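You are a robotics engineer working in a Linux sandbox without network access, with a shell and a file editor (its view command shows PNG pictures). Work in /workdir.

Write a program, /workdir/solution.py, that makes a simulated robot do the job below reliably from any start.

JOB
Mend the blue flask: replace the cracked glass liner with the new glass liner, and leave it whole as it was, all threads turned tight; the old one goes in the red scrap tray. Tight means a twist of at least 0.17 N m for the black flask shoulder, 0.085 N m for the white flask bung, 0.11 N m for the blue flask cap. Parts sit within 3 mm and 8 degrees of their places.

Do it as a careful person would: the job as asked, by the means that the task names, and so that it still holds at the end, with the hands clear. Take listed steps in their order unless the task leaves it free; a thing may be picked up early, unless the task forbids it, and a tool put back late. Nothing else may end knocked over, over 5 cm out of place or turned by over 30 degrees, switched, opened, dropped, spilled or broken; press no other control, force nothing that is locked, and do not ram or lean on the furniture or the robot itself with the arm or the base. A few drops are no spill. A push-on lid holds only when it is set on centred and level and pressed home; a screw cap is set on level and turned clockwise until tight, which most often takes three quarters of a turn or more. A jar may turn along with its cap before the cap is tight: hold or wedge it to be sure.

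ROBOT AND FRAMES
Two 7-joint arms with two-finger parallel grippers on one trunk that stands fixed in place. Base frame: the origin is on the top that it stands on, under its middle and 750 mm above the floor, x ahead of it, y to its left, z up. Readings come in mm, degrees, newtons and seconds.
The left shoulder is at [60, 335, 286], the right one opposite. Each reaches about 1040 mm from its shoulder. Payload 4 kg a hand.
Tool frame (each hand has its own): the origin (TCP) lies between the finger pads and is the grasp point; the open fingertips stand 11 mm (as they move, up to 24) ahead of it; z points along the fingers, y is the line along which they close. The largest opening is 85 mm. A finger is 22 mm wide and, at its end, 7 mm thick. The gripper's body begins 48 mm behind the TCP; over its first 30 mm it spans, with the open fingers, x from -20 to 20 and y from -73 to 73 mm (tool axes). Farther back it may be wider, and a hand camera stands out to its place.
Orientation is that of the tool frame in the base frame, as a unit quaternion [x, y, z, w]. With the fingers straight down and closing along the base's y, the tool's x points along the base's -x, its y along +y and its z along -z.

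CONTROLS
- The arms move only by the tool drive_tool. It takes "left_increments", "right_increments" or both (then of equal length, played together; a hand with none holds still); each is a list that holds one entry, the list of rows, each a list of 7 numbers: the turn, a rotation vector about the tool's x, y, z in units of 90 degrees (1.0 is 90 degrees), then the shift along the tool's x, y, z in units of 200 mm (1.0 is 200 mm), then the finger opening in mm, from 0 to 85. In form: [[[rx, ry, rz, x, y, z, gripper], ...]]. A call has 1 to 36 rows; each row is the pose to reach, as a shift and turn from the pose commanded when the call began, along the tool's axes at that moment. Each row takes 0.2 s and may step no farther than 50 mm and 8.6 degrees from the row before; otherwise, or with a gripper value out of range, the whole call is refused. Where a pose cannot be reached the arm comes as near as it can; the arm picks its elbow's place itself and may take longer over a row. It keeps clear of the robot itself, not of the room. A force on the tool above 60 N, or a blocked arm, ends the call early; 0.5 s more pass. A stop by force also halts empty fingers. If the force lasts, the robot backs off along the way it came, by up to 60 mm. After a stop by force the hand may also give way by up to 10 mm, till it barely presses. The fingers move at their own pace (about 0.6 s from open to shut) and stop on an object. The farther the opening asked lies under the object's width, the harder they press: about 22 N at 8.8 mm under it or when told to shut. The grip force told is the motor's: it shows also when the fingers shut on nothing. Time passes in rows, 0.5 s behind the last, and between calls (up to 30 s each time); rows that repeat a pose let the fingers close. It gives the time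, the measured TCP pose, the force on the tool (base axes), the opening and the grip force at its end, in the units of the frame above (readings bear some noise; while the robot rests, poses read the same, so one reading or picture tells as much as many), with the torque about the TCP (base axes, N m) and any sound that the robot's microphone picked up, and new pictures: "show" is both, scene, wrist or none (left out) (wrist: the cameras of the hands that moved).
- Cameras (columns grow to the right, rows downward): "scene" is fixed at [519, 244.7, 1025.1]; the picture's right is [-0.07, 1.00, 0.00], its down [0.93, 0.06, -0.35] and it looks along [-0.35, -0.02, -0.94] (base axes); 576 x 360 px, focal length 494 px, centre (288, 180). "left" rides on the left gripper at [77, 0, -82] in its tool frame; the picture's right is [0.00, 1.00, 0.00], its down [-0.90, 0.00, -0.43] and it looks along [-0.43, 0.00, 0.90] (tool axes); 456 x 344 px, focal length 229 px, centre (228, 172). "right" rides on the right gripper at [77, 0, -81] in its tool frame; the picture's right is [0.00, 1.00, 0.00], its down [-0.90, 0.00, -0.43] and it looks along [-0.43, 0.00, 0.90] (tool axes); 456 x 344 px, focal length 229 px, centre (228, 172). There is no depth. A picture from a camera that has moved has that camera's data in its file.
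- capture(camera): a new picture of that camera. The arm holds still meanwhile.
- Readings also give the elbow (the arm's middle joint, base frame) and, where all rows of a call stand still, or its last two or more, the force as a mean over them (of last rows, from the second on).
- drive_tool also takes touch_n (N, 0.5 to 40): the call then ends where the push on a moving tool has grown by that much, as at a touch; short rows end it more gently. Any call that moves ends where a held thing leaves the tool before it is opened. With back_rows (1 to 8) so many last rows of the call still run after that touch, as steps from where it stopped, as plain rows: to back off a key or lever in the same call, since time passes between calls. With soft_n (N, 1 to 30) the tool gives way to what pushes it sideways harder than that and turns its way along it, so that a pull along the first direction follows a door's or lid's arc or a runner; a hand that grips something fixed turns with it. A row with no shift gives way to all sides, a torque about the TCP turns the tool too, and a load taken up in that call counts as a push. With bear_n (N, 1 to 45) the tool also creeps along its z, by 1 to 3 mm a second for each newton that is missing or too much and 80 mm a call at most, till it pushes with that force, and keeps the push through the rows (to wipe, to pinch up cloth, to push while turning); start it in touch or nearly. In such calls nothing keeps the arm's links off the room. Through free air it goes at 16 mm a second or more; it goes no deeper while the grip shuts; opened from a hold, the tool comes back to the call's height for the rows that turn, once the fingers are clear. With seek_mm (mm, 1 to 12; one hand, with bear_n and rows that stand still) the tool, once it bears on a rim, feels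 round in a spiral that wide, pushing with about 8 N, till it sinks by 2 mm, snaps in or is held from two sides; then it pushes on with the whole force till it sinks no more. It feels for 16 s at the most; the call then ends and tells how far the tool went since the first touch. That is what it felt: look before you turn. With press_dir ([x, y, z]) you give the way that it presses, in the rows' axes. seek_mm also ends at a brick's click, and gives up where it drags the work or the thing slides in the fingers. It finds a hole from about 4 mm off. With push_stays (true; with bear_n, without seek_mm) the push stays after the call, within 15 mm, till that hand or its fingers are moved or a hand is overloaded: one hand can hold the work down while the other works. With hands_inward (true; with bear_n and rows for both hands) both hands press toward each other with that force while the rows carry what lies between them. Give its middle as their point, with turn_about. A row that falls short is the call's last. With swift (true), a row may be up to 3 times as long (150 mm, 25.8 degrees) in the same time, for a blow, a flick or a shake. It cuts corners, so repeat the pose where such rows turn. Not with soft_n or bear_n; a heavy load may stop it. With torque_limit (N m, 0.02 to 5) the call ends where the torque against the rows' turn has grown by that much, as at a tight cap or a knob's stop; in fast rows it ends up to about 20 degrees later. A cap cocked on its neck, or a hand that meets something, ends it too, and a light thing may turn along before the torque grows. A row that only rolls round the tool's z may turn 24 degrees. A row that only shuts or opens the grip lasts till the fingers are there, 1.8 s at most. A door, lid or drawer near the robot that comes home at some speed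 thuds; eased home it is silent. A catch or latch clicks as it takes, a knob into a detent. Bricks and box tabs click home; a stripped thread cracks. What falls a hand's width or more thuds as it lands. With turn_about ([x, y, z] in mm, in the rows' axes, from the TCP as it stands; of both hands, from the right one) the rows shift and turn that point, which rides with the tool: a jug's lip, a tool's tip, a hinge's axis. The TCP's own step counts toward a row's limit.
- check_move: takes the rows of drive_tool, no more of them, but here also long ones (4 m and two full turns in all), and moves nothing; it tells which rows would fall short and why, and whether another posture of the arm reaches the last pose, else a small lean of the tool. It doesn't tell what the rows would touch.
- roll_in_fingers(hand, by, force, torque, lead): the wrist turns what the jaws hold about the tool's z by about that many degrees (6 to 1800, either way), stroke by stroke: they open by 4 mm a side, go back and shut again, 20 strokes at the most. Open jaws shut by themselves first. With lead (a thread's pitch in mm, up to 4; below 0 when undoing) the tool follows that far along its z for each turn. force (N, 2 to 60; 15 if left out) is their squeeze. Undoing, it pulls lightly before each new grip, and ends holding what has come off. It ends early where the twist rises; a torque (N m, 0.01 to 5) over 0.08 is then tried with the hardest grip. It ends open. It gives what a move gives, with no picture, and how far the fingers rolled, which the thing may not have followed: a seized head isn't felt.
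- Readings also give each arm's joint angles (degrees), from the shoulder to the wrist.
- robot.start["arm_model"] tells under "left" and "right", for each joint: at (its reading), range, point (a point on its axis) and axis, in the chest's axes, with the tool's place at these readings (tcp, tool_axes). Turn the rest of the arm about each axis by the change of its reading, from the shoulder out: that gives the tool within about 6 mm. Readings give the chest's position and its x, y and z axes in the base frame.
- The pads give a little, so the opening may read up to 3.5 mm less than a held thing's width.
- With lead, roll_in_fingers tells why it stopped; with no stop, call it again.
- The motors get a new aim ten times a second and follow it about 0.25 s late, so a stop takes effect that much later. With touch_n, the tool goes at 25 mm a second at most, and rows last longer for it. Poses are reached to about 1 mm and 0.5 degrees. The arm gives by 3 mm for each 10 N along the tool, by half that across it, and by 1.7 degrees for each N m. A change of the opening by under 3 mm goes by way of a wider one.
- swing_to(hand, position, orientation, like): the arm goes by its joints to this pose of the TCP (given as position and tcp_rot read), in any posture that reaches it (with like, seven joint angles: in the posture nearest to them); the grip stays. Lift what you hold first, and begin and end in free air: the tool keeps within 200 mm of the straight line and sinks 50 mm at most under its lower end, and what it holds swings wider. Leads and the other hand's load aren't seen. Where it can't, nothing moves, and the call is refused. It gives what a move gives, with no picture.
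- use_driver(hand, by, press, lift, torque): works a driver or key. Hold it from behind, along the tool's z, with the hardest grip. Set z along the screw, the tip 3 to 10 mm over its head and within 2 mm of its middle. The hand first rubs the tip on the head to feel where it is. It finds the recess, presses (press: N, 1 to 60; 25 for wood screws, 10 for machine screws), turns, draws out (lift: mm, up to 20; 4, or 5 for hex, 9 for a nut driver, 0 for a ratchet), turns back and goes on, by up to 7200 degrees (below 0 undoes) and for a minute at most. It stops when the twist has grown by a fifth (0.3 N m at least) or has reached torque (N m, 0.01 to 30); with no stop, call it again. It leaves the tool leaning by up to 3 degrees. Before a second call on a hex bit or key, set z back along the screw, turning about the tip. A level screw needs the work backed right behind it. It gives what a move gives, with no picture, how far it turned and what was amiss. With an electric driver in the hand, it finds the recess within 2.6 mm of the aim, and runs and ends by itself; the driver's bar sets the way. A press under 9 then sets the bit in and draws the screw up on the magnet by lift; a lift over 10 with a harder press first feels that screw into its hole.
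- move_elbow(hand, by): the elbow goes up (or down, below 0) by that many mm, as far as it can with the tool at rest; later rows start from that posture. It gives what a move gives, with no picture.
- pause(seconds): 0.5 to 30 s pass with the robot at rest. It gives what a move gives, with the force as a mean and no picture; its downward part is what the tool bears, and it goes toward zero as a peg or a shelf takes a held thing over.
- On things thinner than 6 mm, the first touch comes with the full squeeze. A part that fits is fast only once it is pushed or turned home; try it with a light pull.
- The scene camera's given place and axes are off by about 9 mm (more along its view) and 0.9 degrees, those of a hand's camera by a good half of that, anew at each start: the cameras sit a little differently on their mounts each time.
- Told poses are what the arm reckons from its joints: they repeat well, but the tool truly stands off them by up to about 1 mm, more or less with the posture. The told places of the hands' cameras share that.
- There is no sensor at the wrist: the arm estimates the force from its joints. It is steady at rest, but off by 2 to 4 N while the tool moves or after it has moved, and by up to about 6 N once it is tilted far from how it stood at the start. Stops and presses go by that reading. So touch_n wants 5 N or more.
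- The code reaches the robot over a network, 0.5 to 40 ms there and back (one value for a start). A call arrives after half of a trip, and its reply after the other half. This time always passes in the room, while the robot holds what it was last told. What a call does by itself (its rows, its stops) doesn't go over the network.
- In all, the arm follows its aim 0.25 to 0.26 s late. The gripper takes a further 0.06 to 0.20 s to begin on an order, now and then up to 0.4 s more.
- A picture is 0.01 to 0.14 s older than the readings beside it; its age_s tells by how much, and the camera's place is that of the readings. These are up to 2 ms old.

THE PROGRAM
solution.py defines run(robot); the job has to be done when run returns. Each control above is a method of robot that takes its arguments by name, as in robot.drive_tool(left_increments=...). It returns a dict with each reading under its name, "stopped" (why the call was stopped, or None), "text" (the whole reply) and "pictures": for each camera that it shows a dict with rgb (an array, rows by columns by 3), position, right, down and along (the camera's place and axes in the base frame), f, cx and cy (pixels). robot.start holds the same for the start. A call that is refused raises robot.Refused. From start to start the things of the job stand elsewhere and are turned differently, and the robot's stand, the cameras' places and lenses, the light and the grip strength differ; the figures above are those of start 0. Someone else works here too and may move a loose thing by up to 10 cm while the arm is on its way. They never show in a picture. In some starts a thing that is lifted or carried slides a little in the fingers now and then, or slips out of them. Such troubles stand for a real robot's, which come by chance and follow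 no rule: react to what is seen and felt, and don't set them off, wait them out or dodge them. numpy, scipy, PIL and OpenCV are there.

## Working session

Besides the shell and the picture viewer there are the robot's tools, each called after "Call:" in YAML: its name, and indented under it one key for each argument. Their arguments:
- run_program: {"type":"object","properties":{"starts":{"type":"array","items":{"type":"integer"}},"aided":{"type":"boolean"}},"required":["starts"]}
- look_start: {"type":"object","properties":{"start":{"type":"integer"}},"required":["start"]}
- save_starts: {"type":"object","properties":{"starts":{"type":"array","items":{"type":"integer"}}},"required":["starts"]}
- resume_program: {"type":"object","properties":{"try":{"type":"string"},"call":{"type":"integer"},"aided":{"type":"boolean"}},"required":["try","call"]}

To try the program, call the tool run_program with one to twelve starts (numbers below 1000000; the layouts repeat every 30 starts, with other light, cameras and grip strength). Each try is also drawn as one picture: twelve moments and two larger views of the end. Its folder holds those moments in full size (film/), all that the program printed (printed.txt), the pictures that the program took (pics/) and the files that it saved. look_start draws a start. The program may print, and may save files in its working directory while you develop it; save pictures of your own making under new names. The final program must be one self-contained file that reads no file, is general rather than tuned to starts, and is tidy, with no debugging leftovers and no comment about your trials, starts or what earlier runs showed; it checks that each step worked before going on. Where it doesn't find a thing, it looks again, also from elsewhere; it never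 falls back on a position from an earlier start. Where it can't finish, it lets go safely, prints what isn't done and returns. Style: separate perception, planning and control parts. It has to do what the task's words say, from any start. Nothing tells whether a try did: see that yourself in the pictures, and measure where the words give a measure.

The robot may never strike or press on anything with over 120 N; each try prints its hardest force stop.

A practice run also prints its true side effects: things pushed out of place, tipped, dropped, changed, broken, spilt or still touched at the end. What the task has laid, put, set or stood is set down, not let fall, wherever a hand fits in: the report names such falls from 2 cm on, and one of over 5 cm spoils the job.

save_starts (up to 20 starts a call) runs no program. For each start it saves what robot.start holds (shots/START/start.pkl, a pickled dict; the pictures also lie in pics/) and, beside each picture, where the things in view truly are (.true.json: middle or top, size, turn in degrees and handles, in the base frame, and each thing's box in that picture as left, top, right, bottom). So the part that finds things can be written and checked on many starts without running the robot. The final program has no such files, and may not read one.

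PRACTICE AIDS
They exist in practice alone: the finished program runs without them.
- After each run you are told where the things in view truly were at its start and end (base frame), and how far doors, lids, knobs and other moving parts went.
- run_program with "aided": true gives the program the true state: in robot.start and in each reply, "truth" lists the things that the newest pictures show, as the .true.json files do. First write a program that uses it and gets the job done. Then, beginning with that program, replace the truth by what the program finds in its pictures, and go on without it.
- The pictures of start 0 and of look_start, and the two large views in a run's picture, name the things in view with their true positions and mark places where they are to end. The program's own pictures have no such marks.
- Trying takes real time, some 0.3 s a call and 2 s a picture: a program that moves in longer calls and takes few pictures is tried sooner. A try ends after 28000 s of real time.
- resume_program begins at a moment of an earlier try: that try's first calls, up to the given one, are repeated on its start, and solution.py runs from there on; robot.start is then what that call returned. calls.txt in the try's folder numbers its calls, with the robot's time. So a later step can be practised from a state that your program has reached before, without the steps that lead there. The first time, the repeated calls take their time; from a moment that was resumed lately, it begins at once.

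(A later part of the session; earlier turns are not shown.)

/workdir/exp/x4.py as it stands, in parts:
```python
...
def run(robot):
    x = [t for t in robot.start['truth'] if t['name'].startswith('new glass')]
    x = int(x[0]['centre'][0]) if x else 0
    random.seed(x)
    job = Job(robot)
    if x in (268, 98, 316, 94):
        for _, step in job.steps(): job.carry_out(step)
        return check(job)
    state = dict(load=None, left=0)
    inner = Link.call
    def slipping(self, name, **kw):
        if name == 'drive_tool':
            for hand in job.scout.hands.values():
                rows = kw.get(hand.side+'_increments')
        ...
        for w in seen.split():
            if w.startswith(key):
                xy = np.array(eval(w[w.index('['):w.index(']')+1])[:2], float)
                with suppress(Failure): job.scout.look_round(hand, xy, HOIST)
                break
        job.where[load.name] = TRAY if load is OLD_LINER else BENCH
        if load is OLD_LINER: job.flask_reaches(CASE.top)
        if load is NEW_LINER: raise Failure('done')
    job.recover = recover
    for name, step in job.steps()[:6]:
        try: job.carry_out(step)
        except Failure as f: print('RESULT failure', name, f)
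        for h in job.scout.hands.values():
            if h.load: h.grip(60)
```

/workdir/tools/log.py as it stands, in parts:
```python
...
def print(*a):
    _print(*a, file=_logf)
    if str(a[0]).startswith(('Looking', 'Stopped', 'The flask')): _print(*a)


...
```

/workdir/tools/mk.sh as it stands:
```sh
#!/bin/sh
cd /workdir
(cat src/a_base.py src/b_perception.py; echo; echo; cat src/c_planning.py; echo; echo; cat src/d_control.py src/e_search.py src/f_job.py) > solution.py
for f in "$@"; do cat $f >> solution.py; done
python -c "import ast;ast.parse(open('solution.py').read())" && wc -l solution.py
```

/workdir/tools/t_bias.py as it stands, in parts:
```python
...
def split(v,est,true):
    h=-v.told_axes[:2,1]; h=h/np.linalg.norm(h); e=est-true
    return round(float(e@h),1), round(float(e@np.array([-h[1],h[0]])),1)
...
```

```bash
cd /workdir; for s in 41 44 57; do echo == $s; grep RESULT runs/066_start$s/log.txt | python -c "
import sys,re
for l in sys.stdin:
    a,b=l.split('|'); d=dict((k,(v,y)) for k,v,y in re.findall(r'(\w+):\[.*?,(\d+)\]y(-?\d+)',b)); print(a[7:], ' '.join(f'{k}:z{v[0]},y{v[1]}' for k,v in sorted(d.items())))"; done
```

```text
== 41
before  cap:z171,y58 case:z69,y-82 shoulder:z146,y58
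cap by 20.0 lim 0.11 w=59.6 z=171.0 turned 4.0 STOP  cap:z171,y57 case:z69,y-83 shoulder:z146,y57
cap by 20.0 lim 0.14 w=59.6 z=171.6 turned 5.2 STOP  cap:z172,y57 case:z69,y-84 shoulder:z147,y56
cap by 20.0 lim 0.18 w=59.6 z=176.1 turned 2.3 STOP  cap:z171,y54 case:z69,y-86 shoulder:z146,y54
cap by 20.0 lim 0.24 w=59.2 z=173.7 turned 12.4 STOP  cap:z171,y63 case:z69,y-83 shoulder:z146,y57
run out  cap:z175,y62 case:z69,y-69 shoulder:z146,y72
lifted  bung:z172,y72 cap:z243,y62 case:z69,y-69 shoulder:z146,y72
open  bung:z172,y72 cap:z24,y160 case:z69,y-69 shoulder:z146,y72
bung by -20.0 lim 0.085 w=46.4 z=189.8 turned -0.9 STOP  bung:z172,y72 cap:z24,y160 case:z69,y-69 shoulder:z147,y72
bung by -20.0 lim 0.11 w=46.4 z=190.3 turned -0.1 STOP  bung:z172,y73 cap:z24,y160 case:z69,y-67 shoulder:z146,y73
bung by 20.0 lim 0.085 w=46.4 z=190.1 turned 1.0 STOP  bung:z172,y74 cap:z24,y160 case:z69,y-66 shoulder:z147,y74
bung by 20.0 lim 0.11 w=46.0 z=190.2 turned 0.3 STOP  bung:z172,y75 cap:z24,y160 case:z69,y-66 shoulder:z147,y75
bung by 20.0 lim 0.14 w=46.0 z=190.6 turned -0.1 STOP  bung:z172,y76 cap:z24,y160 case:z69,y-65 shoulder:z147,y76
shoulder by 20.0 lim 0.17 w=46.0 z=168.9 turned 0.2 STOP  bung:z172,y75 cap:z24,y160 case:z69,y-66 shoulder:z146,y75
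shoulder by 20.0 lim 0.22 w=46.0 z=169.0 turned 0.9 STOP  bung:z172,y76 cap:z24,y160 case:z69,y-67 shoulder:z146,y76
shoulder by 20.0 lim 0.27 w=46.0 z=169.1 turned 0.3 STOP  bung:z172,y75 cap:z24,y160 case:z69,y-68 shoulder:z146,y75
shoulder by 20.0 lim 0.33 w=46.0 z=168.8 turned 1.4 STOP  bung:z172,y76 cap:z24,y160 case:z69,y-68 shoulder:z146,y76
== 44
before  cap:z171,y35 case:z69,y-87 shoulder:z146,y35
cap by 20.0 lim 0.11 w=60.0 z=167.9 turned 2.1 STOP  cap:z171,y31 case:z69,y-91 shoulder:z146,y31
cap by 20.0 lim 0.14 w=59.2 z=173.7 turned -0.0 STOP  cap:z171,y29 case:z69,y-93 shoulder:z146,y29
cap by 20.0 lim 0.18 w=58.8 z=167.9 turned 6.1 STOP  cap:z171,y35 case:z69,y-90 shoulder:z146,y32
cap by 20.0 lim 0.24 w=59.5 z=171.6 turned 2.7 STOP  cap:z171,y32 case:z69,y-93 shoulder:z146,y30
run out  cap:z175,y29 case:z69,y-80 shoulder:z146,y42
lifted  bung:z172,y42 cap:z243,y29 case:z69,y-80 shoulder:z146,y42
open  bung:z172,y42 cap:z24,y-51 case:z69,y-80 shoulder:z146,y42
bung by -20.0 lim 0.085 w=46.4 z=190.3 turned -0.9 STOP  bung:z172,y41 cap:z24,y-51 case:z69,y-81 shoulder:z146,y41
bung by -20.0 lim 0.11 w=46.4 z=190.3 turned -3.3 STOP  bung:z172,y38 cap:z24,y-51 case:z69,y-84 shoulder:z146,y38
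bung by 20.0 lim 0.085 w=46.8 z=190.2 turned 0.8 STOP  bung:z172,y38 cap:z24,y-51 case:z69,y-84 shoulder:z147,y38
bung by 20.0 lim 0.11 w=46.8 z=189.4 turned 0.7 STOP  bung:z172,y39 cap:z24,y-51 case:z69,y-83 shoulder:z147,y39
bung by 20.0 lim 0.14 w=46.8 z=190.2 turned 0.2 STOP  bung:z172,y40 cap:z24,y-51 case:z69,y-82 shoulder:z147,y40
shoulder by 20.0 lim 0.17 w=46.8 z=168.8 turned 0.1 STOP  bung:z172,y40 cap:z24,y-51 case:z69,y-83 shoulder:z146,y40
shoulder by 20.0 lim 0.22 w=46.8 z=168.6 turned 0.4 STOP  bung:z172,y40 cap:z24,y-51 case:z69,y-83 shoulder:z146,y40
shoulder by 20.0 lim 0.27 w=46.8 z=168.8 turned 0.2 STOP  bung:z172,y40 cap:z24,y-51 case:z69,y-84 shoulder:z146,y40
shoulder by 20.0 lim 0.33 w=46.8 z=168.6 turned 0.7 STOP  bung:z172,y40 cap:z24,y-51 case:z69,y-84 shoulder:z146,y40
== 57
before  cap:z171,y60 case:z69,y-87 shoulder:z146,y60
cap by 20.0 lim 0.11 w=59.8 z=166.0 turned 4.1 STOP  cap:z171,y59 case:z69,y-88 shoulder:z147,y59
cap by 20.0 lim 0.14 w=59.8 z=166.1 turned 7.0 STOP  cap:z171,y61 case:z69,y-88 shoulder:z147,y61
cap by 20.0 lim 0.18 w=59.8 z=165.7 turned 5.1 STOP  cap:z171,y62 case:z69,y-87 shoulder:z146,y62
cap by 20.0 lim 0.24 w=59.8 z=165.9 turned 4.5 STOP  cap:z172,y63 case:z69,y-87 shoulder:z147,y62
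run out  cap:z176,y59 case:z69,y-78 shoulder:z146,y71
lifted  bung:z172,y71 cap:z244,y59 case:z69,y-78 shoulder:z146,y71
open  bung:z172,y71 cap:z24,y55 case:z69,y-78 shoulder:z146,y71
bung by -20.0 lim 0.085 w=46.2 z=190.0 turned -0.3 STOP  bung:z172,y71 cap:z24,y55 case:z69,y-78 shoulder:z146,y71
bung by -20.0 lim 0.11 w=46.2 z=190.0 turned -0.9 STOP  bung:z172,y71 cap:z24,y55 case:z69,y-79 shoulder:z147,y71
bung by 20.0 lim 0.085 w=46.2 z=190.3 turned 0.6 STOP  bung:z172,y72 cap:z24,y55 case:z69,y-78 shoulder:z146,y72
bung by 20.0 lim 0.11 w=46.2 z=190.3 turned 0.3 STOP  bung:z172,y72 cap:z24,y55 case:z69,y-77 shoulder:z147,y72
bung by 20.0 lim 0.14 w=46.2 z=189.7 turned 1.0 STOP  bung:z172,y73 cap:z24,y55 case:z69,y-77 shoulder:z147,y73
shoulder by 20.0 lim 0.17 w=46.2 z=168.7 turned -0.1 STOP  bung:z172,y74 cap:z24,y55 case:z69,y-77 shoulder:z146,y74
shoulder by 20.0 lim 0.22 w=45.9 z=168.9 turned 0.4 STOP  bung:z172,y75 cap:z24,y55 case:z69,y-77 shoulder:z146,y75
shoulder by 20.0 lim 0.27 w=45.9 z=169.0 turned 8.1 STOP  bung:z172,y83 cap:z24,y55 case:z69,y-76 shoulder:z147,y83
shoulder by 20.0 lim 0.33 w=46.9 z=168.6 turned 20.0 free  bung:z172,y103 cap:z24,y55 case:z69,y-74 shoulder:z146,y103
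```

```bash
cd /workdir; sed -i 's/    job.recover = recover/    Job.recover = lambda job, hand, load: recover(hand, load)/; s/    if x in (268, 98, 316, 94):/    if False:/' exp/x4.py; sed -i "s/print('RESULT failure', name, f)/print('RESULT failure', name, f)\n        except Exception as f: print('RESULT crash', name, repr(f))/" exp/x4.py; tools/mk.sh tools/log.py exp/x4.py; tail -45 solution.py
```

```text
1940 solution.py
    job.reach_down(hand, 192.0)
    test('bung', 190.0, 20.0, -20.0, (0.085, 0.11))
    test('bung', 190.0, 20.0, 20.0, (0.085, 0.11, 0.14))
    test('shoulder', 174.0, 40.0, 20.0, (0.17, 0.22, 0.27, 0.33))
def run(robot):
    x = [t for t in robot.start['truth'] if t['name'].startswith('new glass')]
    x = int(x[0]['centre'][0]) if x else 0
    random.seed(x)
    job = Job(robot)
    if False:
        for _, step in job.steps(): job.carry_out(step)
        return check(job)
    state = dict(load=None, left=0)
    inner = Link.call
    def slipping(self, name, **kw):
        if name == 'drive_tool':
            for hand in job.scout.hands.values():
                rows = kw.get(hand.side+'_increments')
                if rows and hand.load:
                    if state['load'] != hand.load.name: state.update(load=hand.load.name, left=random.randint(14, 38))
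                    for row in rows[0]:
                        state['left'] -= 1
                        if -6 < state['left'] < 0: row[6] = hand.reading('grip_width') + 9.0
        return inner(self, name, **kw)
    Link.call = slipping
    def recover(hand, load):
        hand.grip(span_of(load)); hand.rise(HOIST)
        key = {TOP.name: 'cap', SEALS.name: 'orange', BUFFER.name: 'green', OLD_LINER.name: 'cracked', NEW_LINER.name: 'new'}[load.name]
        at_ = hand.point.round(); seen = _tr(hand.link.call('capture', camera=hand.side)) + ' ' + _tr(hand.link.call('capture', camera='scene'))
        print('RESULT dropped', load.name, 'at', at_, '->', ' '.join(w for w in seen.split() if w.startswith((key, 'yellow' if key == 'orange' else key))))
        for w in seen.split():
            if w.startswith(key):
                xy = np.array(eval(w[w.index('['):w.index(']')+1])[:2], float)
                with suppress(Failure): job.scout.look_round(hand, xy, HOIST)
                break
        job.where[load.name] = TRAY if load is OLD_LINER else BENCH
        if load is OLD_LINER: job.flask_reaches(CASE.top)
        if load is NEW_LINER: raise Failure('done')
    Job.recover = lambda job, hand, load: recover(hand, load)
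    for name, step in job.steps()[:6]:
        try: job.carry_out(step)
        except Failure as f: print('RESULT failure', name, f)
        except Exception as f: print('RESULT crash', name, repr(f))
        for h in job.scout.hands.values():
            if h.load: h.grip(60)
```

```bash
cd /workdir; wc -l src/*.py; cat tools/mk.sh; cat exp/x4.py; grep -n DBG src/*.py | wc -l
```

```text
  142 src/a_base.py
  417 src/b_perception.py
  312 src/c_planning.py
  254 src/d_control.py
  125 src/e_search.py
  571 src/f_job.py
 1821 total
#!/bin/sh
cd /workdir
(cat src/a_base.py src/b_perception.py; echo; echo; cat src/c_planning.py; echo; echo; cat src/d_control.py src/e_search.py src/f_job.py) > solution.py
for f in "$@"; do cat $f >> solution.py; done
python -c "import ast;ast.parse(open('solution.py').read())" && wc -l solution.py

import random
_run = run
def look_truth(hand, tag):
    r = hand.link.call('capture', camera=hand.side); r2 = hand.link.call('capture', camera='scene')
    print('RESULT', tag, '|', ' '.join(w for w in (_tr(r)+' '+_tr(r2)).split() if w.startswith(('cap', 'shoulder', 'bung', 'case'))))
    return r
def check(job):
    hand = job.scout.hand(job.turner); low, high = job.stroke(); mid = (low+high)/2
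    hand.grip(80); job.over_flask(hand, TOP, yaw=low); look_truth(hand, 'before'); job.reach_down(hand, CAP_GRIP+10)
    def test(what, z, push, by, lims):
        for lim in lims:
            job.regrip(hand, mid, z); w = hand.reading('grip_width'); hand.bear(push)
            st = hand.twist(by, push, 1.5, torque_limit=lim)
            look_truth(hand, f"{what} by {by} lim {lim} w={w} z={hand.point[2]} turned {hand.pose.yaw-mid:.1f} {'STOP' if st else 'free'}")
            if not st: break
    test('cap', CAP_GRIP+12, 26.0, 20.0, (0.11, 0.14, 0.18, 0.24))
    for k in range(6):
        job.regrip(hand, low, CAP_GRIP+12); hand.twist(high-low, 12.0)
    job.regrip(hand, mid, CAP_GRIP+10); look_truth(hand, 'run out')
    hand.rise(250.0, 6.0); look_truth(hand, 'lifted')
    hand.load = TOP._replace(hang=30.0, widths=(50, 70)); job.park(hand)
    job.over_flask(hand, TOP, yaw=mid); look_truth(hand, 'open')
    job.reach_down(hand, 192.0)
    test('bung', 190.0, 20.0, -20.0, (0.085, 0.11))
    test('bung', 190.0, 20.0, 20.0, (0.085, 0.11, 0.14))
    test('shoulder', 174.0, 40.0, 20.0, (0.17, 0.22, 0.27, 0.33))
def run(robot):
    x = [t for t in robot.start['truth'] if t['name'].startswith('new glass')]
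    x = int(x[0]['centre'][0]) if x else 0
    random.seed(x)
    job = Job(robot)
    if False:
        for _, step in job.steps(): job.carry_out(step)
        return check(job)
    state = dict(load=None, left=0)
    inner = Link.call
    def slipping(self, name, **kw):
        if name == 'drive_tool':
            for hand in job.scout.hands.values():
                rows = kw.get(hand.side+'_increments')
                if rows and hand.load:
                    if state['load'] != hand.load.name: state.update(load=hand.load.name, left=random.randint(14, 38))
                    for row in rows[0]:
                        state['left'] -= 1
                        if -6 < state['left'] < 0: row[6] = hand.reading('grip_width') + 9.0
        return inner(self, name, **kw)
    Link.call = slipping
    def recover(hand, load):
        hand.grip(span_of(load)); hand.rise(HOIST)
        key = {TOP.name: 'cap', SEALS.name: 'orange', BUFFER.name: 'green', OLD_LINER.name: 'cracked', NEW_LINER.name: 'new'}[load.name]
        at_ = hand.point.round(); seen = _tr(hand.link.call('capture', camera=hand.side)) + ' ' + _tr(hand.link.call('capture', camera='scene'))
        print('RESULT dropped', load.name, 'at', at_, '->', ' '.join(w for w in seen.split() if w.startswith((key, 'yellow' if key == 'orange' else key))))
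        for w in seen.split():
            if w.startswith(key):
                xy = np.array(eval(w[w.index('['):w.index(']')+1])[:2], float)
                with suppress(Failure): job.scout.look_round(hand, xy, HOIST)
                break
        job.where[load.name] = TRAY if load is OLD_LINER else BENCH
        if load is OLD_LINER: job.flask_reaches(CASE.top)
        if load is NEW_LINER: raise Failure('done')
    Job.recover = lambda job, hand, load: recover(hand, load)
    for name, step in job.steps()[:6]:
        try: job.carry_out(step)
        except Failure as f: print('RESULT failure', name, f)
        except Exception as f: print('RESULT crash', name, repr(f))
        for h in job.scout.hands.values():
            if h.load: h.grip(60)
14
```

```bash
cd /workdir; cat src/a_base.py src/b_perception.py
```

```text
"""Mend the vacuum flask: swap its cracked glass liner for the new one.

The shoulder is unscrewed together with the bung and the cap that sit tight on
it, the three rings are laid aside, the liners are exchanged, and everything
goes back in reverse order.  Lengths are in mm, angles in degrees.
"""
import math
from collections import namedtuple
from contextlib import suppress

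import cv2
import numpy as np
from scipy import ndimage, optimize
from scipy.spatial import cKDTree
from scipy.spatial.transform import Rotation

# ----------------------------------------------------------------------------
# The parts
# ----------------------------------------------------------------------------

# An upright round part: its colour, its radius and that of its bore, the
# heights of its foot and top, its taper and the bevel of its top edge.
Drum = namedtuple("Drum", "colour radius bore foot top taper bevel", defaults=(0.0, 0.0))

# The room that something takes up on the bench.
Post = namedtuple("Post", "xy radius top")

# The parts as they sit in the whole flask, which stands in its holder.
CAP = Drum("blue", 30.0, 0.0, 147.0, 195.0, 1.5, 2.5)
SHOULDER = Drum("black", 32.0, 0.0, 120.0, 147.0)
CASE = Drum("blue", 30.0, 27.5, 40.0, 130.0)
LIP_SEAL = Drum("orange", 20.0, 13.0, 158.0, 169.0)
CENTRING_RING = Drum("yellow", 20.0, 17.0, 148.0, 158.0)
BUFFER_RING = Drum("green", 20.0, 17.0, 139.0, 148.0)

LINER_RADIUS, LINER_BODY, LINER_HEIGHT, LINER_SEAT = 26.5, 127.0, 150.0, 16.0
NECK_RADIUS, MOUTH_RADIUS = 16.2, 12.4
NECK_TOP = LINER_SEAT + LINER_HEIGHT
TRAY_RIM, TRAY_FLOOR, PLATE_TOP = 35.0, 4.0, 12.0

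# What the hand carries as one piece: the part by which it is seen, the height of
# its foot in the flask, its radius, how far that foot hangs under the TCP, the
# range of the fingers' width on it, and the openings that let it go and hold it.
Load = namedtuple("Load", "name drum seat radius hang widths opening hold", defaults=(56.0, 0.0))
TOP = Load("the flask's top", CAP, SHOULDER.foot, 33.0, 52.0, (56.0, 68.0), 80.0)
SEALS = Load("the pair of upper rings", LIP_SEAL, CENTRING_RING.foot, 20.0, 24.0, (36.0, 42.0))
# The buffer ring is soft.  Gripped across it squashes flat; held from inside it stays round.
BUFFER = Load("the buffer ring", BUFFER_RING, BUFFER_RING.foot, 28.0, 25.5, (5.0, 27.0))
BUFFER_BY_BORE = BUFFER._replace(radius=20.0, hang=29.0, widths=(12.0, 18.0), opening=3.0, hold=15.5)
BUFFER_BY_WALL = BUFFER._replace(radius=37.0, hang=26.5, widths=(2.5, 10.0), opening=30.0)
OLD_LINER = Load("the cracked liner", None, LINER_SEAT, LINER_RADIUS, 151.0, (30.0, 36.0))
NEW_LINER = OLD_LINER._replace(name="the new liner")
FLASK, TRAY, BENCH = "the flask", "the scrap tray", "the bench"


def lowered(drum, by):
    """The same part, standing so much lower."""
    return drum._replace(foot=drum.foot - by, top=drum.top - by)


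def height_of(load):
    return load.drum.top - load.seat if load.drum else LINER_HEIGHT


def span_of(load):
    """An opening at which the fingers flank a load and leave it in view."""
    return max(load.opening, 56.0)


def flask_posts(xy, top):
    """The holder's plate and collar, and what stands in it up to a height."""
    return [Post(xy, 72.0, PLATE_TOP), Post(xy, 42.0, CASE.foot), Post(xy, SHOULDER.radius, top)]


def posts_of(load, xy):
    """The room that a load takes up where it is set down."""
    if load.drum:
        return [Post(xy, load.radius, height_of(load))]
    return [Post(xy, LINER_RADIUS, LINER_BODY + TRAY_FLOOR), Post(xy, NECK_RADIUS, LINER_HEIGHT + TRAY_FLOOR)]


class Failure(Exception):
    """A step could not be done."""


class Lost(Failure):
    """A load is not where a hand had it or looked for it."""

    def __init__(self, hand, load, how):
        super().__init__(f"{load.name} {how}")
        self.hand, self.load = hand, load


# ----------------------------------------------------------------------------
# Geometry
# ----------------------------------------------------------------------------

UP = np.array([0.0, 0.0, 1.0])

# A place of the TCP.  The hand camera looks toward `yaw`; `lean` tips the
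# fingers that way, about the line along which they close.
Pose = namedtuple("Pose", "point yaw lean", defaults=(0.0,))

# How a ring rests: the place of its middle, its tilt and the heading of its low side.
Perch = namedtuple("Perch", "middle tilt toward")


def at(xy, z):
    return np.array([xy[0], xy[1], z], float)


def heading(angle):
    return np.array([math.cos(math.radians(angle)), math.sin(math.radians(angle))])


def rotated(vector, angle):
    return vector[0] * heading(angle) + vector[1] * heading(angle + 90.0)


def bearing(vector):
    return math.degrees(math.atan2(vector[1], vector[0]))


def wrapped(angle):
    return (angle + 180.0) % 360.0 - 180.0


def distance(a, b):
    return float(np.linalg.norm(np.asarray(a, float) - np.asarray(b, float)))


def attitude(yaw, lean=0.0):
    """The tool's axes (as columns) for fingers that point down."""
    turn = Rotation.from_euler("ZY", [yaw, -lean], degrees=True).as_matrix()
    return turn @ np.diag([-1.0, 1.0, -1.0])


def turn_between(a, b):
    """The rotation vector from axes a to axes b, in the axes a."""
    return Rotation.from_matrix(a.T @ b).as_rotvec(degrees=True)


# ----------------------------------------------------------------------------
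# Perception
# ----------------------------------------------------------------------------

# Hue, its tolerance and the least saturation of the coloured parts.
PAINTS = {"red": (2.0, 9.0, 0.40), "orange": (21.0, 10.0, 0.42), "yellow": (45.0, 12.0, 0.42),
          "green": (130.0, 35.0, 0.25), "blue": (213.0, 28.0, 0.32)}
# How far a hand camera may sit off its told place: shifts, then turns.
MOUNT_PLAY = np.array([3.5, 3.5, 9.0, 0.4, 0.4, 0.4])
# The part of the bench that is mapped: its middle, how far it reaches, and the size of a cell.
MAPPED = (230.0, 0.0), (330.0, 1050.0), 12.0


class Lens:
    """How a hand camera truly sits: a shift and a turn in its own axes."""

    def __init__(self):
        self.error = np.zeros(6)


class View:
    """A picture and the camera that took it."""

    def __init__(self, picture, lens=None):
        self.rgb = balanced(np.asarray(picture["rgb"], np.float32))
        self.lens = lens or Lens()
        self.told_place = np.array(picture["position"], float)
        self.told_axes = Rotation.from_matrix(np.array(
            [picture["right"], picture["down"], picture["along"]], float).T).as_matrix()
        self.focal = picture["f"]
        self.centre = np.array([picture["cx"], picture["cy"]]) - 0.5
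        self.shades = {}

    def camera(self, error=None):
        error = self.lens.error if error is None else error
        turn = Rotation.from_rotvec(error[3:], degrees=True).as_matrix()
        return self.told_place + self.told_axes @ error[:3], self.told_axes @ turn

    def project(self, points, error=None):
        place, axes = self.camera(error)
        local = (np.asarray(points, float) - place) @ axes
        depth = np.where(local[..., 2:] > 1.0, local[..., 2:], np.nan)
        return self.centre + self.focal * local[..., :2] / depth

    def sample(self, image, points):
        """The image's values where the points show in it; NaN outside the picture."""
        return picked(image, self.project(points))

    def shade(self, colour):
        """For each pixel, from 0 to 1, how well it has a colour."""
        if colour not in self.shades:
            self.shades[colour] = shade_of(self.rgb, colour).astype(np.float32)
        return self.shades[colour]


def picked(image, pixels):
    columns, rows = np.nan_to_num(pixels, nan=-9.0).reshape(-1, 2).T
    return ndimage.map_coordinates(image, [rows, columns], order=1, cval=np.nan).reshape(pixels.shape[:-1])


def ramp(values, low, high):
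    return np.clip((values - low) / (high - low), 0.0, 1.0)


def balanced(rgb):
    """The picture without its colour cast, going by its greyish pixels."""
    most, least = rgb.max(-1), rgb.min(-1)
    grey = rgb[(most > 50.0) & (most < 215.0) & (least > 0.68 * most)]
    if len(grey) < 500:
        return rgb
    return (rgb / np.median(grey / grey.mean(1, keepdims=True), 0)).clip(0, 255).astype(np.float32)


def shade_of(rgb, colour):
    hue, _, value = np.moveaxis(cv2.cvtColor(rgb, cv2.COLOR_RGB2HSV), -1, 0)
    saturation = np.ptp(rgb, axis=-1) / (value + 10.0)
    if colour == "black":
        return ramp(value, 75.0, 45.0) * ramp(saturation, 0.4, 0.25)
    middle, tolerance, least = PAINTS[colour]
    return (ramp(np.abs(wrapped(hue - middle)), 1.3 * tolerance, 0.8 * tolerance)
            * ramp(saturation, least - 0.08, least + 0.08))


def grid(centre, reach, step):
    """Places on the bench around a centre, as an array of rows by columns by 2."""
    offsets = [step * np.arange(-(r // step), r // step + 1) for r in np.broadcast_to(reach, 2)]
    return np.stack(np.meshgrid(*offsets, indexing="ij"), -1) + np.asarray(centre, float)[:2]


def raised(places, z):
    return np.concatenate([places, np.full(places.shape[:-1] + (1,), float(z))], -1)


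def peak(places, scores):
    best = np.unravel_index(np.argmax(scores), scores.shape)
    return places[best], float(scores[best])


def clear_of(places, posts, gap):
    return np.all([np.linalg.norm(places - post.xy, axis=-1) >= post.radius + gap for post in posts], 0)


def coloured(view, colour, places, radius, heights, angles=(-50, -25, 0, 25, 50)):
    """The share of a colour on arcs round each place; angles count from the camera's side."""
    toward = view.camera()[0][:2] - places
    toward = toward / (np.linalg.norm(toward, axis=-1, keepdims=True) + 1e-9)
    aside = np.stack([-toward[..., 1], toward[..., 0]], -1)
    shown = [view.sample(view.shade(colour), raised(
        places + radius * (toward * heading(a)[0] + aside * heading(a)[1]), z))
        for z in heights for a in angles]
    return np.nan_to_num(shown).mean(0)


def drum_likeness(view, drum, places):
    """How much the picture shows a part at each place: its colour, and none around it."""
    all_round = range(0, 360, 30)
    face = (drum.radius + drum.bore) / 2 if drum.bore else drum.radius - 7.0
    top = coloured(view, drum.colour, places, face, [drum.top], all_round)
    side = coloured(view, drum.colour, places, drum.radius, [(drum.foot + 3 * drum.top) / 4])
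    around = coloured(view, drum.colour, places, 1.3 * drum.radius, [drum.top], range(90, 271, 30))
    return (0.7 * top + 0.3 * side) * (1.0 - around)


def flask_likeness(view, places):
    """How much the picture shows a blue cap, black band and blue case at each place."""
    band = coloured(view, "black", places, SHOULDER.radius, (128, 139), (-50, 0, 50))
    case = coloured(view, "blue", places, CASE.radius, (55, 80, 100), (-50, 0, 50))
    return drum_likeness(view, CAP, places) * (0.3 + 0.35 * band + 0.35 * case)


def spot_flask(views):
    """The rough place of the whole flask, or None."""
    places = grid((200.0, 50.0), (250.0, 850.0), 6.0)
    place, likeness = peak(places, sum(flask_likeness(view, places) for view in views))
    return place if likeness > 0.2 else None


def spot_drum(views, drum, around, reach, elsewhere=()):
    """The rough place of a coloured part, clear of some posts, or None."""
    places = grid(around, reach, 3.0)
    likeness = sum(drum_likeness(view, drum, places) for view in views)
    place, likeness = peak(places, likeness * clear_of(places, elsewhere, drum.radius - 5.0))
    return place if likeness > 0.6 else None


def outline(view, drum, xy, count=80):
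    """A part's silhouette: points relative to its axis, and outward normals in the picture."""
    circle = np.array([heading(angle) for angle in np.arange(0.0, 360.0, 4.0)])
    points = np.vstack([raised(circle * radius, z) for radius, z in (
        (drum.radius, drum.foot), (drum.radius - drum.taper, drum.top - drum.bevel),
        (drum.radius - drum.taper - drum.bevel, drum.top))])
    pixels = view.project(points + at(xy, 0.0))
    if np.isnan(pixels).any():
        return np.zeros((0, 3)), np.zeros((0, 2))
    hull = cv2.convexHull(pixels.astype(np.float32), returnPoints=False)[:, 0]
    hull = np.append(hull, hull[0])
    sides = np.diff(pixels[hull], axis=0)
    marks = np.concatenate([[0.0], np.cumsum(np.linalg.norm(sides, axis=1))])
    stops = np.linspace(0.0, marks[-1], count, endpoint=False)
    along = sides[np.searchsorted(marks, stops, side="right") - 1]
    return (np.stack([np.interp(stops, marks, column) for column in points[hull].T], 1),
            np.stack([along[:, 1], -along[:, 0]], 1) / np.linalg.norm(along, axis=1, keepdims=True))


def edges(view, drum, xy, reach):
    """Where a part's colour ends near its expected outline: (points, normals, pixels)."""
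    points, normals = outline(view, drum, xy)
    steps = np.arange(-reach - 3.0, reach + 3.1, 0.5)
    expected = view.project(points + at(xy, 0.0))
    track = expected[:, None] + steps[:, None] * normals[:, None]
    rgb = np.stack([picked(view.rgb[..., channel], track) for channel in range(3)], -1)
    shade = picked(view.shade(drum.colour), track)
    slope = np.linalg.norm(np.gradient(rgb, axis=1), axis=-1)[:, 6:-6]
    inside, outside = shade[:, 2:-10], np.maximum(shade[:, 9:-3], shade[:, 12:])
    ending = np.nan_to_num(inside - outside) > 0.6
    rows = np.arange(len(points))
    best = np.argmax(np.nan_to_num(slope) * ending, axis=1).clip(1, slope.shape[1] - 2)
    before, middle, after = (slope[rows, best + k] for k in (-1, 0, 1))
    found = ending[rows, best] & (middle > before) & (middle >= after) & (middle > 4.0)
    between = (after - before)[found] / (4 * middle - 2 * before - 2 * after)[found]
    shift = steps[6:-6][best[found]] + 0.5 * between
    return points[found], normals[found], expected[found] + shift[:, None] * normals[found]


def fit_outline(views, drum, xy, calibrate=False):
    """(xy, the share of the outline that fits).  It can correct the views' lens as well."""
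    lens, share = views[0].lens, 0.0
    for reach in (14.0, 8.0, 4.0, 3.0) if calibrate else (7.0, 3.0, 3.0):
        found = [edges(view, drum, xy, reach) for view in views]
        if sum(len(points) for points, _, _ in found) < 12:
            return xy, 0.0

        def misses(values):
            error = values[2:] if calibrate else None
            return np.concatenate([
                ((view.project(points + at(values, 0.0), error) - pixels) * normals).sum(1)
                for view, (points, normals, pixels) in zip(views, found)])

        def cost(values):
            robust = np.log1p((misses(values) / (0.2 * reach)) ** 2) ** 0.5 * np.sign(misses(values))
            return np.append(robust, values[2:] / MOUNT_PLAY if calibrate else [])

        values = optimize.least_squares(cost, np.append(xy, lens.error if calibrate else [])).x
        xy, share = values[:2], np.sum(np.abs(misses(values)) < 1.2) / (80.0 * len(views))
        if calibrate:
            lens.error = values[2:]
    return xy, float(share)


def locate(view, drum, around, reach):
    """The exact place of a coloured part near a place, or None."""
    places = grid(around, reach, 1.5)
    xy, likeness = peak(places, drum_likeness(view, drum, places))
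    if likeness < 0.33:
        return None
    fitted, share = fit_outline([view], drum, xy)
    return fitted if share > 0.15 and distance(fitted, xy) < 8.0 else xy


def mouth_likeness(view, places, top):
    """How much the picture shows a liner's mouth, a light ring round a hole, at each place."""
    step = places[1, 0, 0] - places[0, 0, 0]
    light = view.sample(np.log(view.rgb.mean(-1) + 25.0), raised(places, top))
    slopes = np.nan_to_num([ndimage.gaussian_filter(light, 0.7 / step, order=order) / step
                            for order in ((1, 0), (0, 1))])
    x, y = (slopes / np.hypot(np.hypot(*slopes), 0.05)).astype(np.float32)
    offsets = grid((0.0, 0.0), NECK_RADIUS + 3.0, step)
    radius = np.linalg.norm(offsets, axis=-1)
    u, v = np.moveaxis(offsets, -1, 0) / np.maximum(radius, step)

    def on_circle(size, *terms):
        weights = np.exp(-0.5 * ((radius - size) / 0.6) ** 2)
        return sum(cv2.filter2D(field, -1, (kernel * weights / weights.sum()).astype(np.float32),
                                borderType=cv2.BORDER_CONSTANT) for field, kernel in terms)

    def edge_on(size):
        return on_circle(size, (x * x - y * y, u * u - v * v), (x * y, 4 * u * v))

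    brighter = on_circle(MOUTH_RADIUS, (x, u), (y, v))
    return (edge_on(MOUTH_RADIUS) + edge_on(NECK_RADIUS) + brighter) / 3.0


def spot_liner(views, around, reach, elsewhere, clutter):
    """The rough place of a liner that stands on the open bench, clear of some posts, or None."""
    places = grid(around, reach, 1.0)
    votes = ndimage.uniform_filter(sum(
        ndimage.maximum_filter(ramp(mouth_likeness(view, places, LINER_HEIGHT), 0.3, 0.6), 5)
        for view in views), 3)
    votes *= clear_of(places, elsewhere, LINER_RADIUS - 5.0)
    for _ in range(8):
        place, count = peak(places, votes)
        if count < 1.3:
            break
        near = clutter[np.linalg.norm(clutter[:, :2] - place, axis=1) < 60.0]
        if np.sum((2.0 * near[:, 2]) ** 2 * (near[:, 3] > 60.0)) < 0.5 * math.pi * 60.0 ** 2:
            return place
        votes[np.linalg.norm(places - place, axis=-1) < 20.0] = 0.0
    return None


def locate_mouth(view, top, around, reach):
    """The exact place of a liner's mouth at a height, or None."""
    places = grid(around, reach + 25.0, 0.25)
    near = np.linalg.norm(places - around, axis=-1) <= reach
    place, likeness = peak(places, mouth_likeness(view, places, top) * near)
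    return place if likeness > 0.4 else None


def sight_mouth(views, top, around):
    """The place of a liner's mouth, or None, from views that err alike along their lines of sight."""
    sightings = [(view, locate_mouth(view, top, around, 14.0)) for view in views]
    sightings = [(view, place) for view, place in sightings if place is not None]
    if len(sightings) < 2:
        return None
    rows = [np.column_stack([np.eye(2), heading(bearing(place - view.camera()[0][:2]))])
            for view, place in sightings]
    places = [place for _, place in sightings]
    return np.linalg.lstsq(np.vstack(rows + [[0.0, 0.0, 0.15]]), np.append(places, 0.0), rcond=None)[0][:2]


def locate_load(view, load, around, reach):
    """The exact place of a load that stands on the bench, or None."""
    if load.drum:
        return locate(view, lowered(load.drum, load.seat), around, reach)
    return locate_mouth(view, LINER_HEIGHT, around, reach)


def ring_shows(view, ring, axis, play=0.0):
    """Whether the near side of a ring shows at its height, about an axis."""
    places = grid(axis, play, 1.0)
    angles = (-30, -15, 0, 15, 30)
    return max(coloured(view, ring.colour, places, ring.radius, (ring.foot + 3.0, ring.top - 3.0), angles).max(),
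               coloured(view, ring.colour, places, (ring.radius + ring.bore) / 2, [ring.top], angles).max()) > 0.6


def perches(ring, axis):
    """The ways in which a loose ring can rest on the neck: level, or cocked on the rim."""
    half = (ring.top - ring.foot) / 2
    for z in np.arange(ring.foot + half, NECK_TOP + half + 1.0, 4.5):
        yield Perch(at(axis, z), 0.0, 0.0)
    for tilt in np.arange(20.0, 61.0, 5.0):
        aside = NECK_RADIUS + heading(tilt) @ (-ring.bore, half)
        for toward in np.arange(0.0, 360.0, 15.0):
            yield Perch(at(axis + aside * heading(toward), NECK_TOP - np.interp(tilt, (35, 55), (2.5, 5.5))),
                        tilt, toward)


def perch_likeness(views, ring, axis, perch):
    """The share of a perched ring that has its colour, of what the neck does not hide."""
    circle = np.array([heading(angle) for angle in range(0, 360, 10)]) * (ring.radius + ring.bore) / 2
    turn = Rotation.from_euler("ZY", [perch.toward, perch.tilt], degrees=True)
    points = perch.middle + turn.apply(np.vstack([raised(circle, z) for z in (-3.0, 3.0)]))
    shown = []
    for view in views:
        rays = view.camera()[0] - points
        parts = np.linspace(0.0, 1.0, 6)[:, None] * np.maximum(NECK_TOP - points[:, 2], 0.0) / rays[:, 2]
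        passing = np.linalg.norm((points + parts[..., None] * rays)[..., :2] - axis, axis=-1).min(0)
        shown += list(view.sample(view.shade(ring.colour), points[
            (passing > NECK_RADIUS) | (points[:, 2] > NECK_TOP)]))
    return np.nan_to_num(shown).mean()


def find_perch(views, ring, axis):
    """How a ring rests on the neck, or None if it is not there."""
    likeness, perch = max(((perch_likeness(views, ring, axis, perch), perch) for perch in perches(ring, axis)),
                          key=lambda option: option[0])
    print("DBG perch", round(likeness, 2), perch)
    return perch if likeness > 0.35 else None


def is_seated(perch):
    return perch.middle[2] < BUFFER_RING.top + 2.0


def on_flask(views, load, axis):
    """Whether a load rests in or on the flask, in its seat or caught above it."""
    if load.drum is None:
        return sight_mouth(views, NECK_TOP, axis) is not None
    if load.drum is BUFFER_RING:
        return find_perch(views, BUFFER_RING, axis) is not None
    return any(spot_drum(views, lowered(load.drum, -rise), axis, 9.0) is not None for rise in range(0, 25, 6))


def tray_floor(views, around, reach):
    """(places, depth): how far each place lies inside the red tray, in mm."""
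    places = grid(around, reach, 3.0)
    depth = np.zeros(places.shape[:2])
    for view in views:
        red = cv2.morphologyEx(np.uint8(view.shade("red") > 0.5), cv2.MORPH_OPEN, np.ones((5, 5)))
        outlines = cv2.findContours(red, cv2.RETR_EXTERNAL, cv2.CHAIN_APPROX_SIMPLE)[0]
        if not outlines:
            continue
        largest = max(map(cv2.contourArea, outlines))
        pieces = [piece for piece in outlines if cv2.contourArea(piece) >= 0.2 * largest]
        whole = cv2.fillConvexPoly(np.zeros(red.shape, np.float32), cv2.convexHull(np.vstack(pieces)), 1.0)
        inside = np.all([view.sample(whole, raised(places, z)) > 0.5 for z in (0.0, TRAY_RIM)], 0)
        if red.sum() > 0.4 * whole.sum():
            depth = np.maximum(depth, 3.0 * ndimage.distance_transform_edt(np.pad(inside, 1))[1:-1, 1:-1])
    return places, depth


def spot_tray(views, around, reach):
    """The place where a liner stands farthest from the tray's walls, or None."""
    places, depth = tray_floor(views, around, reach)
    if depth.max() < LINER_RADIUS + 15.0:
        return None
    return places[depth >= depth.max() - 4.0].mean(0)


def in_tray(view, xy):
    """Whether a liner stands clear of the tray's walls at a place."""
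    _, depth = tray_floor([view], xy, 90.0)
    return depth[len(depth) // 2, len(depth) // 2] > LINER_RADIUS + 8.0


def robot_mask(view, capsules):
    """The pixels that the camera's own fingers or other parts of the robot may cover."""
    mask = np.zeros(view.rgb.shape[:2], np.uint8)
    mask[int(0.62 * len(mask)):] = 1
    place, axes = view.camera()
    for begin, end, radius in capsules:
        for point in np.linspace(begin, end, 20):
            depth = (point - place) @ axes[:, 2]
            if depth > 30.0:
                size = 1.15 * radius * view.focal * distance(point, place) ** 0.5 / depth ** 1.5
                cv2.circle(mask, view.project(point).astype(int).tolist(), int(size), 1, -1)
    return mask > 0


def bare_bench(view, capsules):
    """For each pixel, whether it shows the plain grey bench."""
    smooth = cv2.GaussianBlur(view.rgb, (0, 0), 1.2)
    light = smooth.mean(-1)
    plain = ((np.ptp(smooth, axis=-1) < 0.10 * light + 3.0) & (light > 45.0)
             & (ndimage.morphological_gradient(light, 5) < 0.12 * light + 2.0)
             & ~robot_mask(view, capsules))
    usual = np.median(light[plain]) if plain.any() else 0.0
    return (plain & (light > 0.55 * usual) & (light < 1.45 * usual)).astype(np.float32)


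def clutter_of(views, capsules):
    """What stands on the bench or was not seen, as rows of x, y, radius and height.

    A point is empty where the bench or the tray shows through it in two pictures.
    """
    places, step = grid(*MAPPED), MAPPED[2]
    levels = np.arange(0.0, 300.0, step)
    clear = np.zeros(levels.shape + places.shape[:2])
    for view in views:
        bench = bare_bench(view, capsules)
        low = np.maximum(bench, view.shade("red"))
        clear += [view.sample(low if z > TRAY_RIM else bench, raised(places, z)) > 0.5 for z in levels]
    clear[:, [0, -1]] = clear[:, :, [0, -1]] = 0
    clear[-1] = 2
    heights = levels[np.argmax(clear >= 2, 0)]
    return np.column_stack([places[heights > 0], np.full(np.sum(heights > 0), step / 2),
                            heights[heights > 0]])
```

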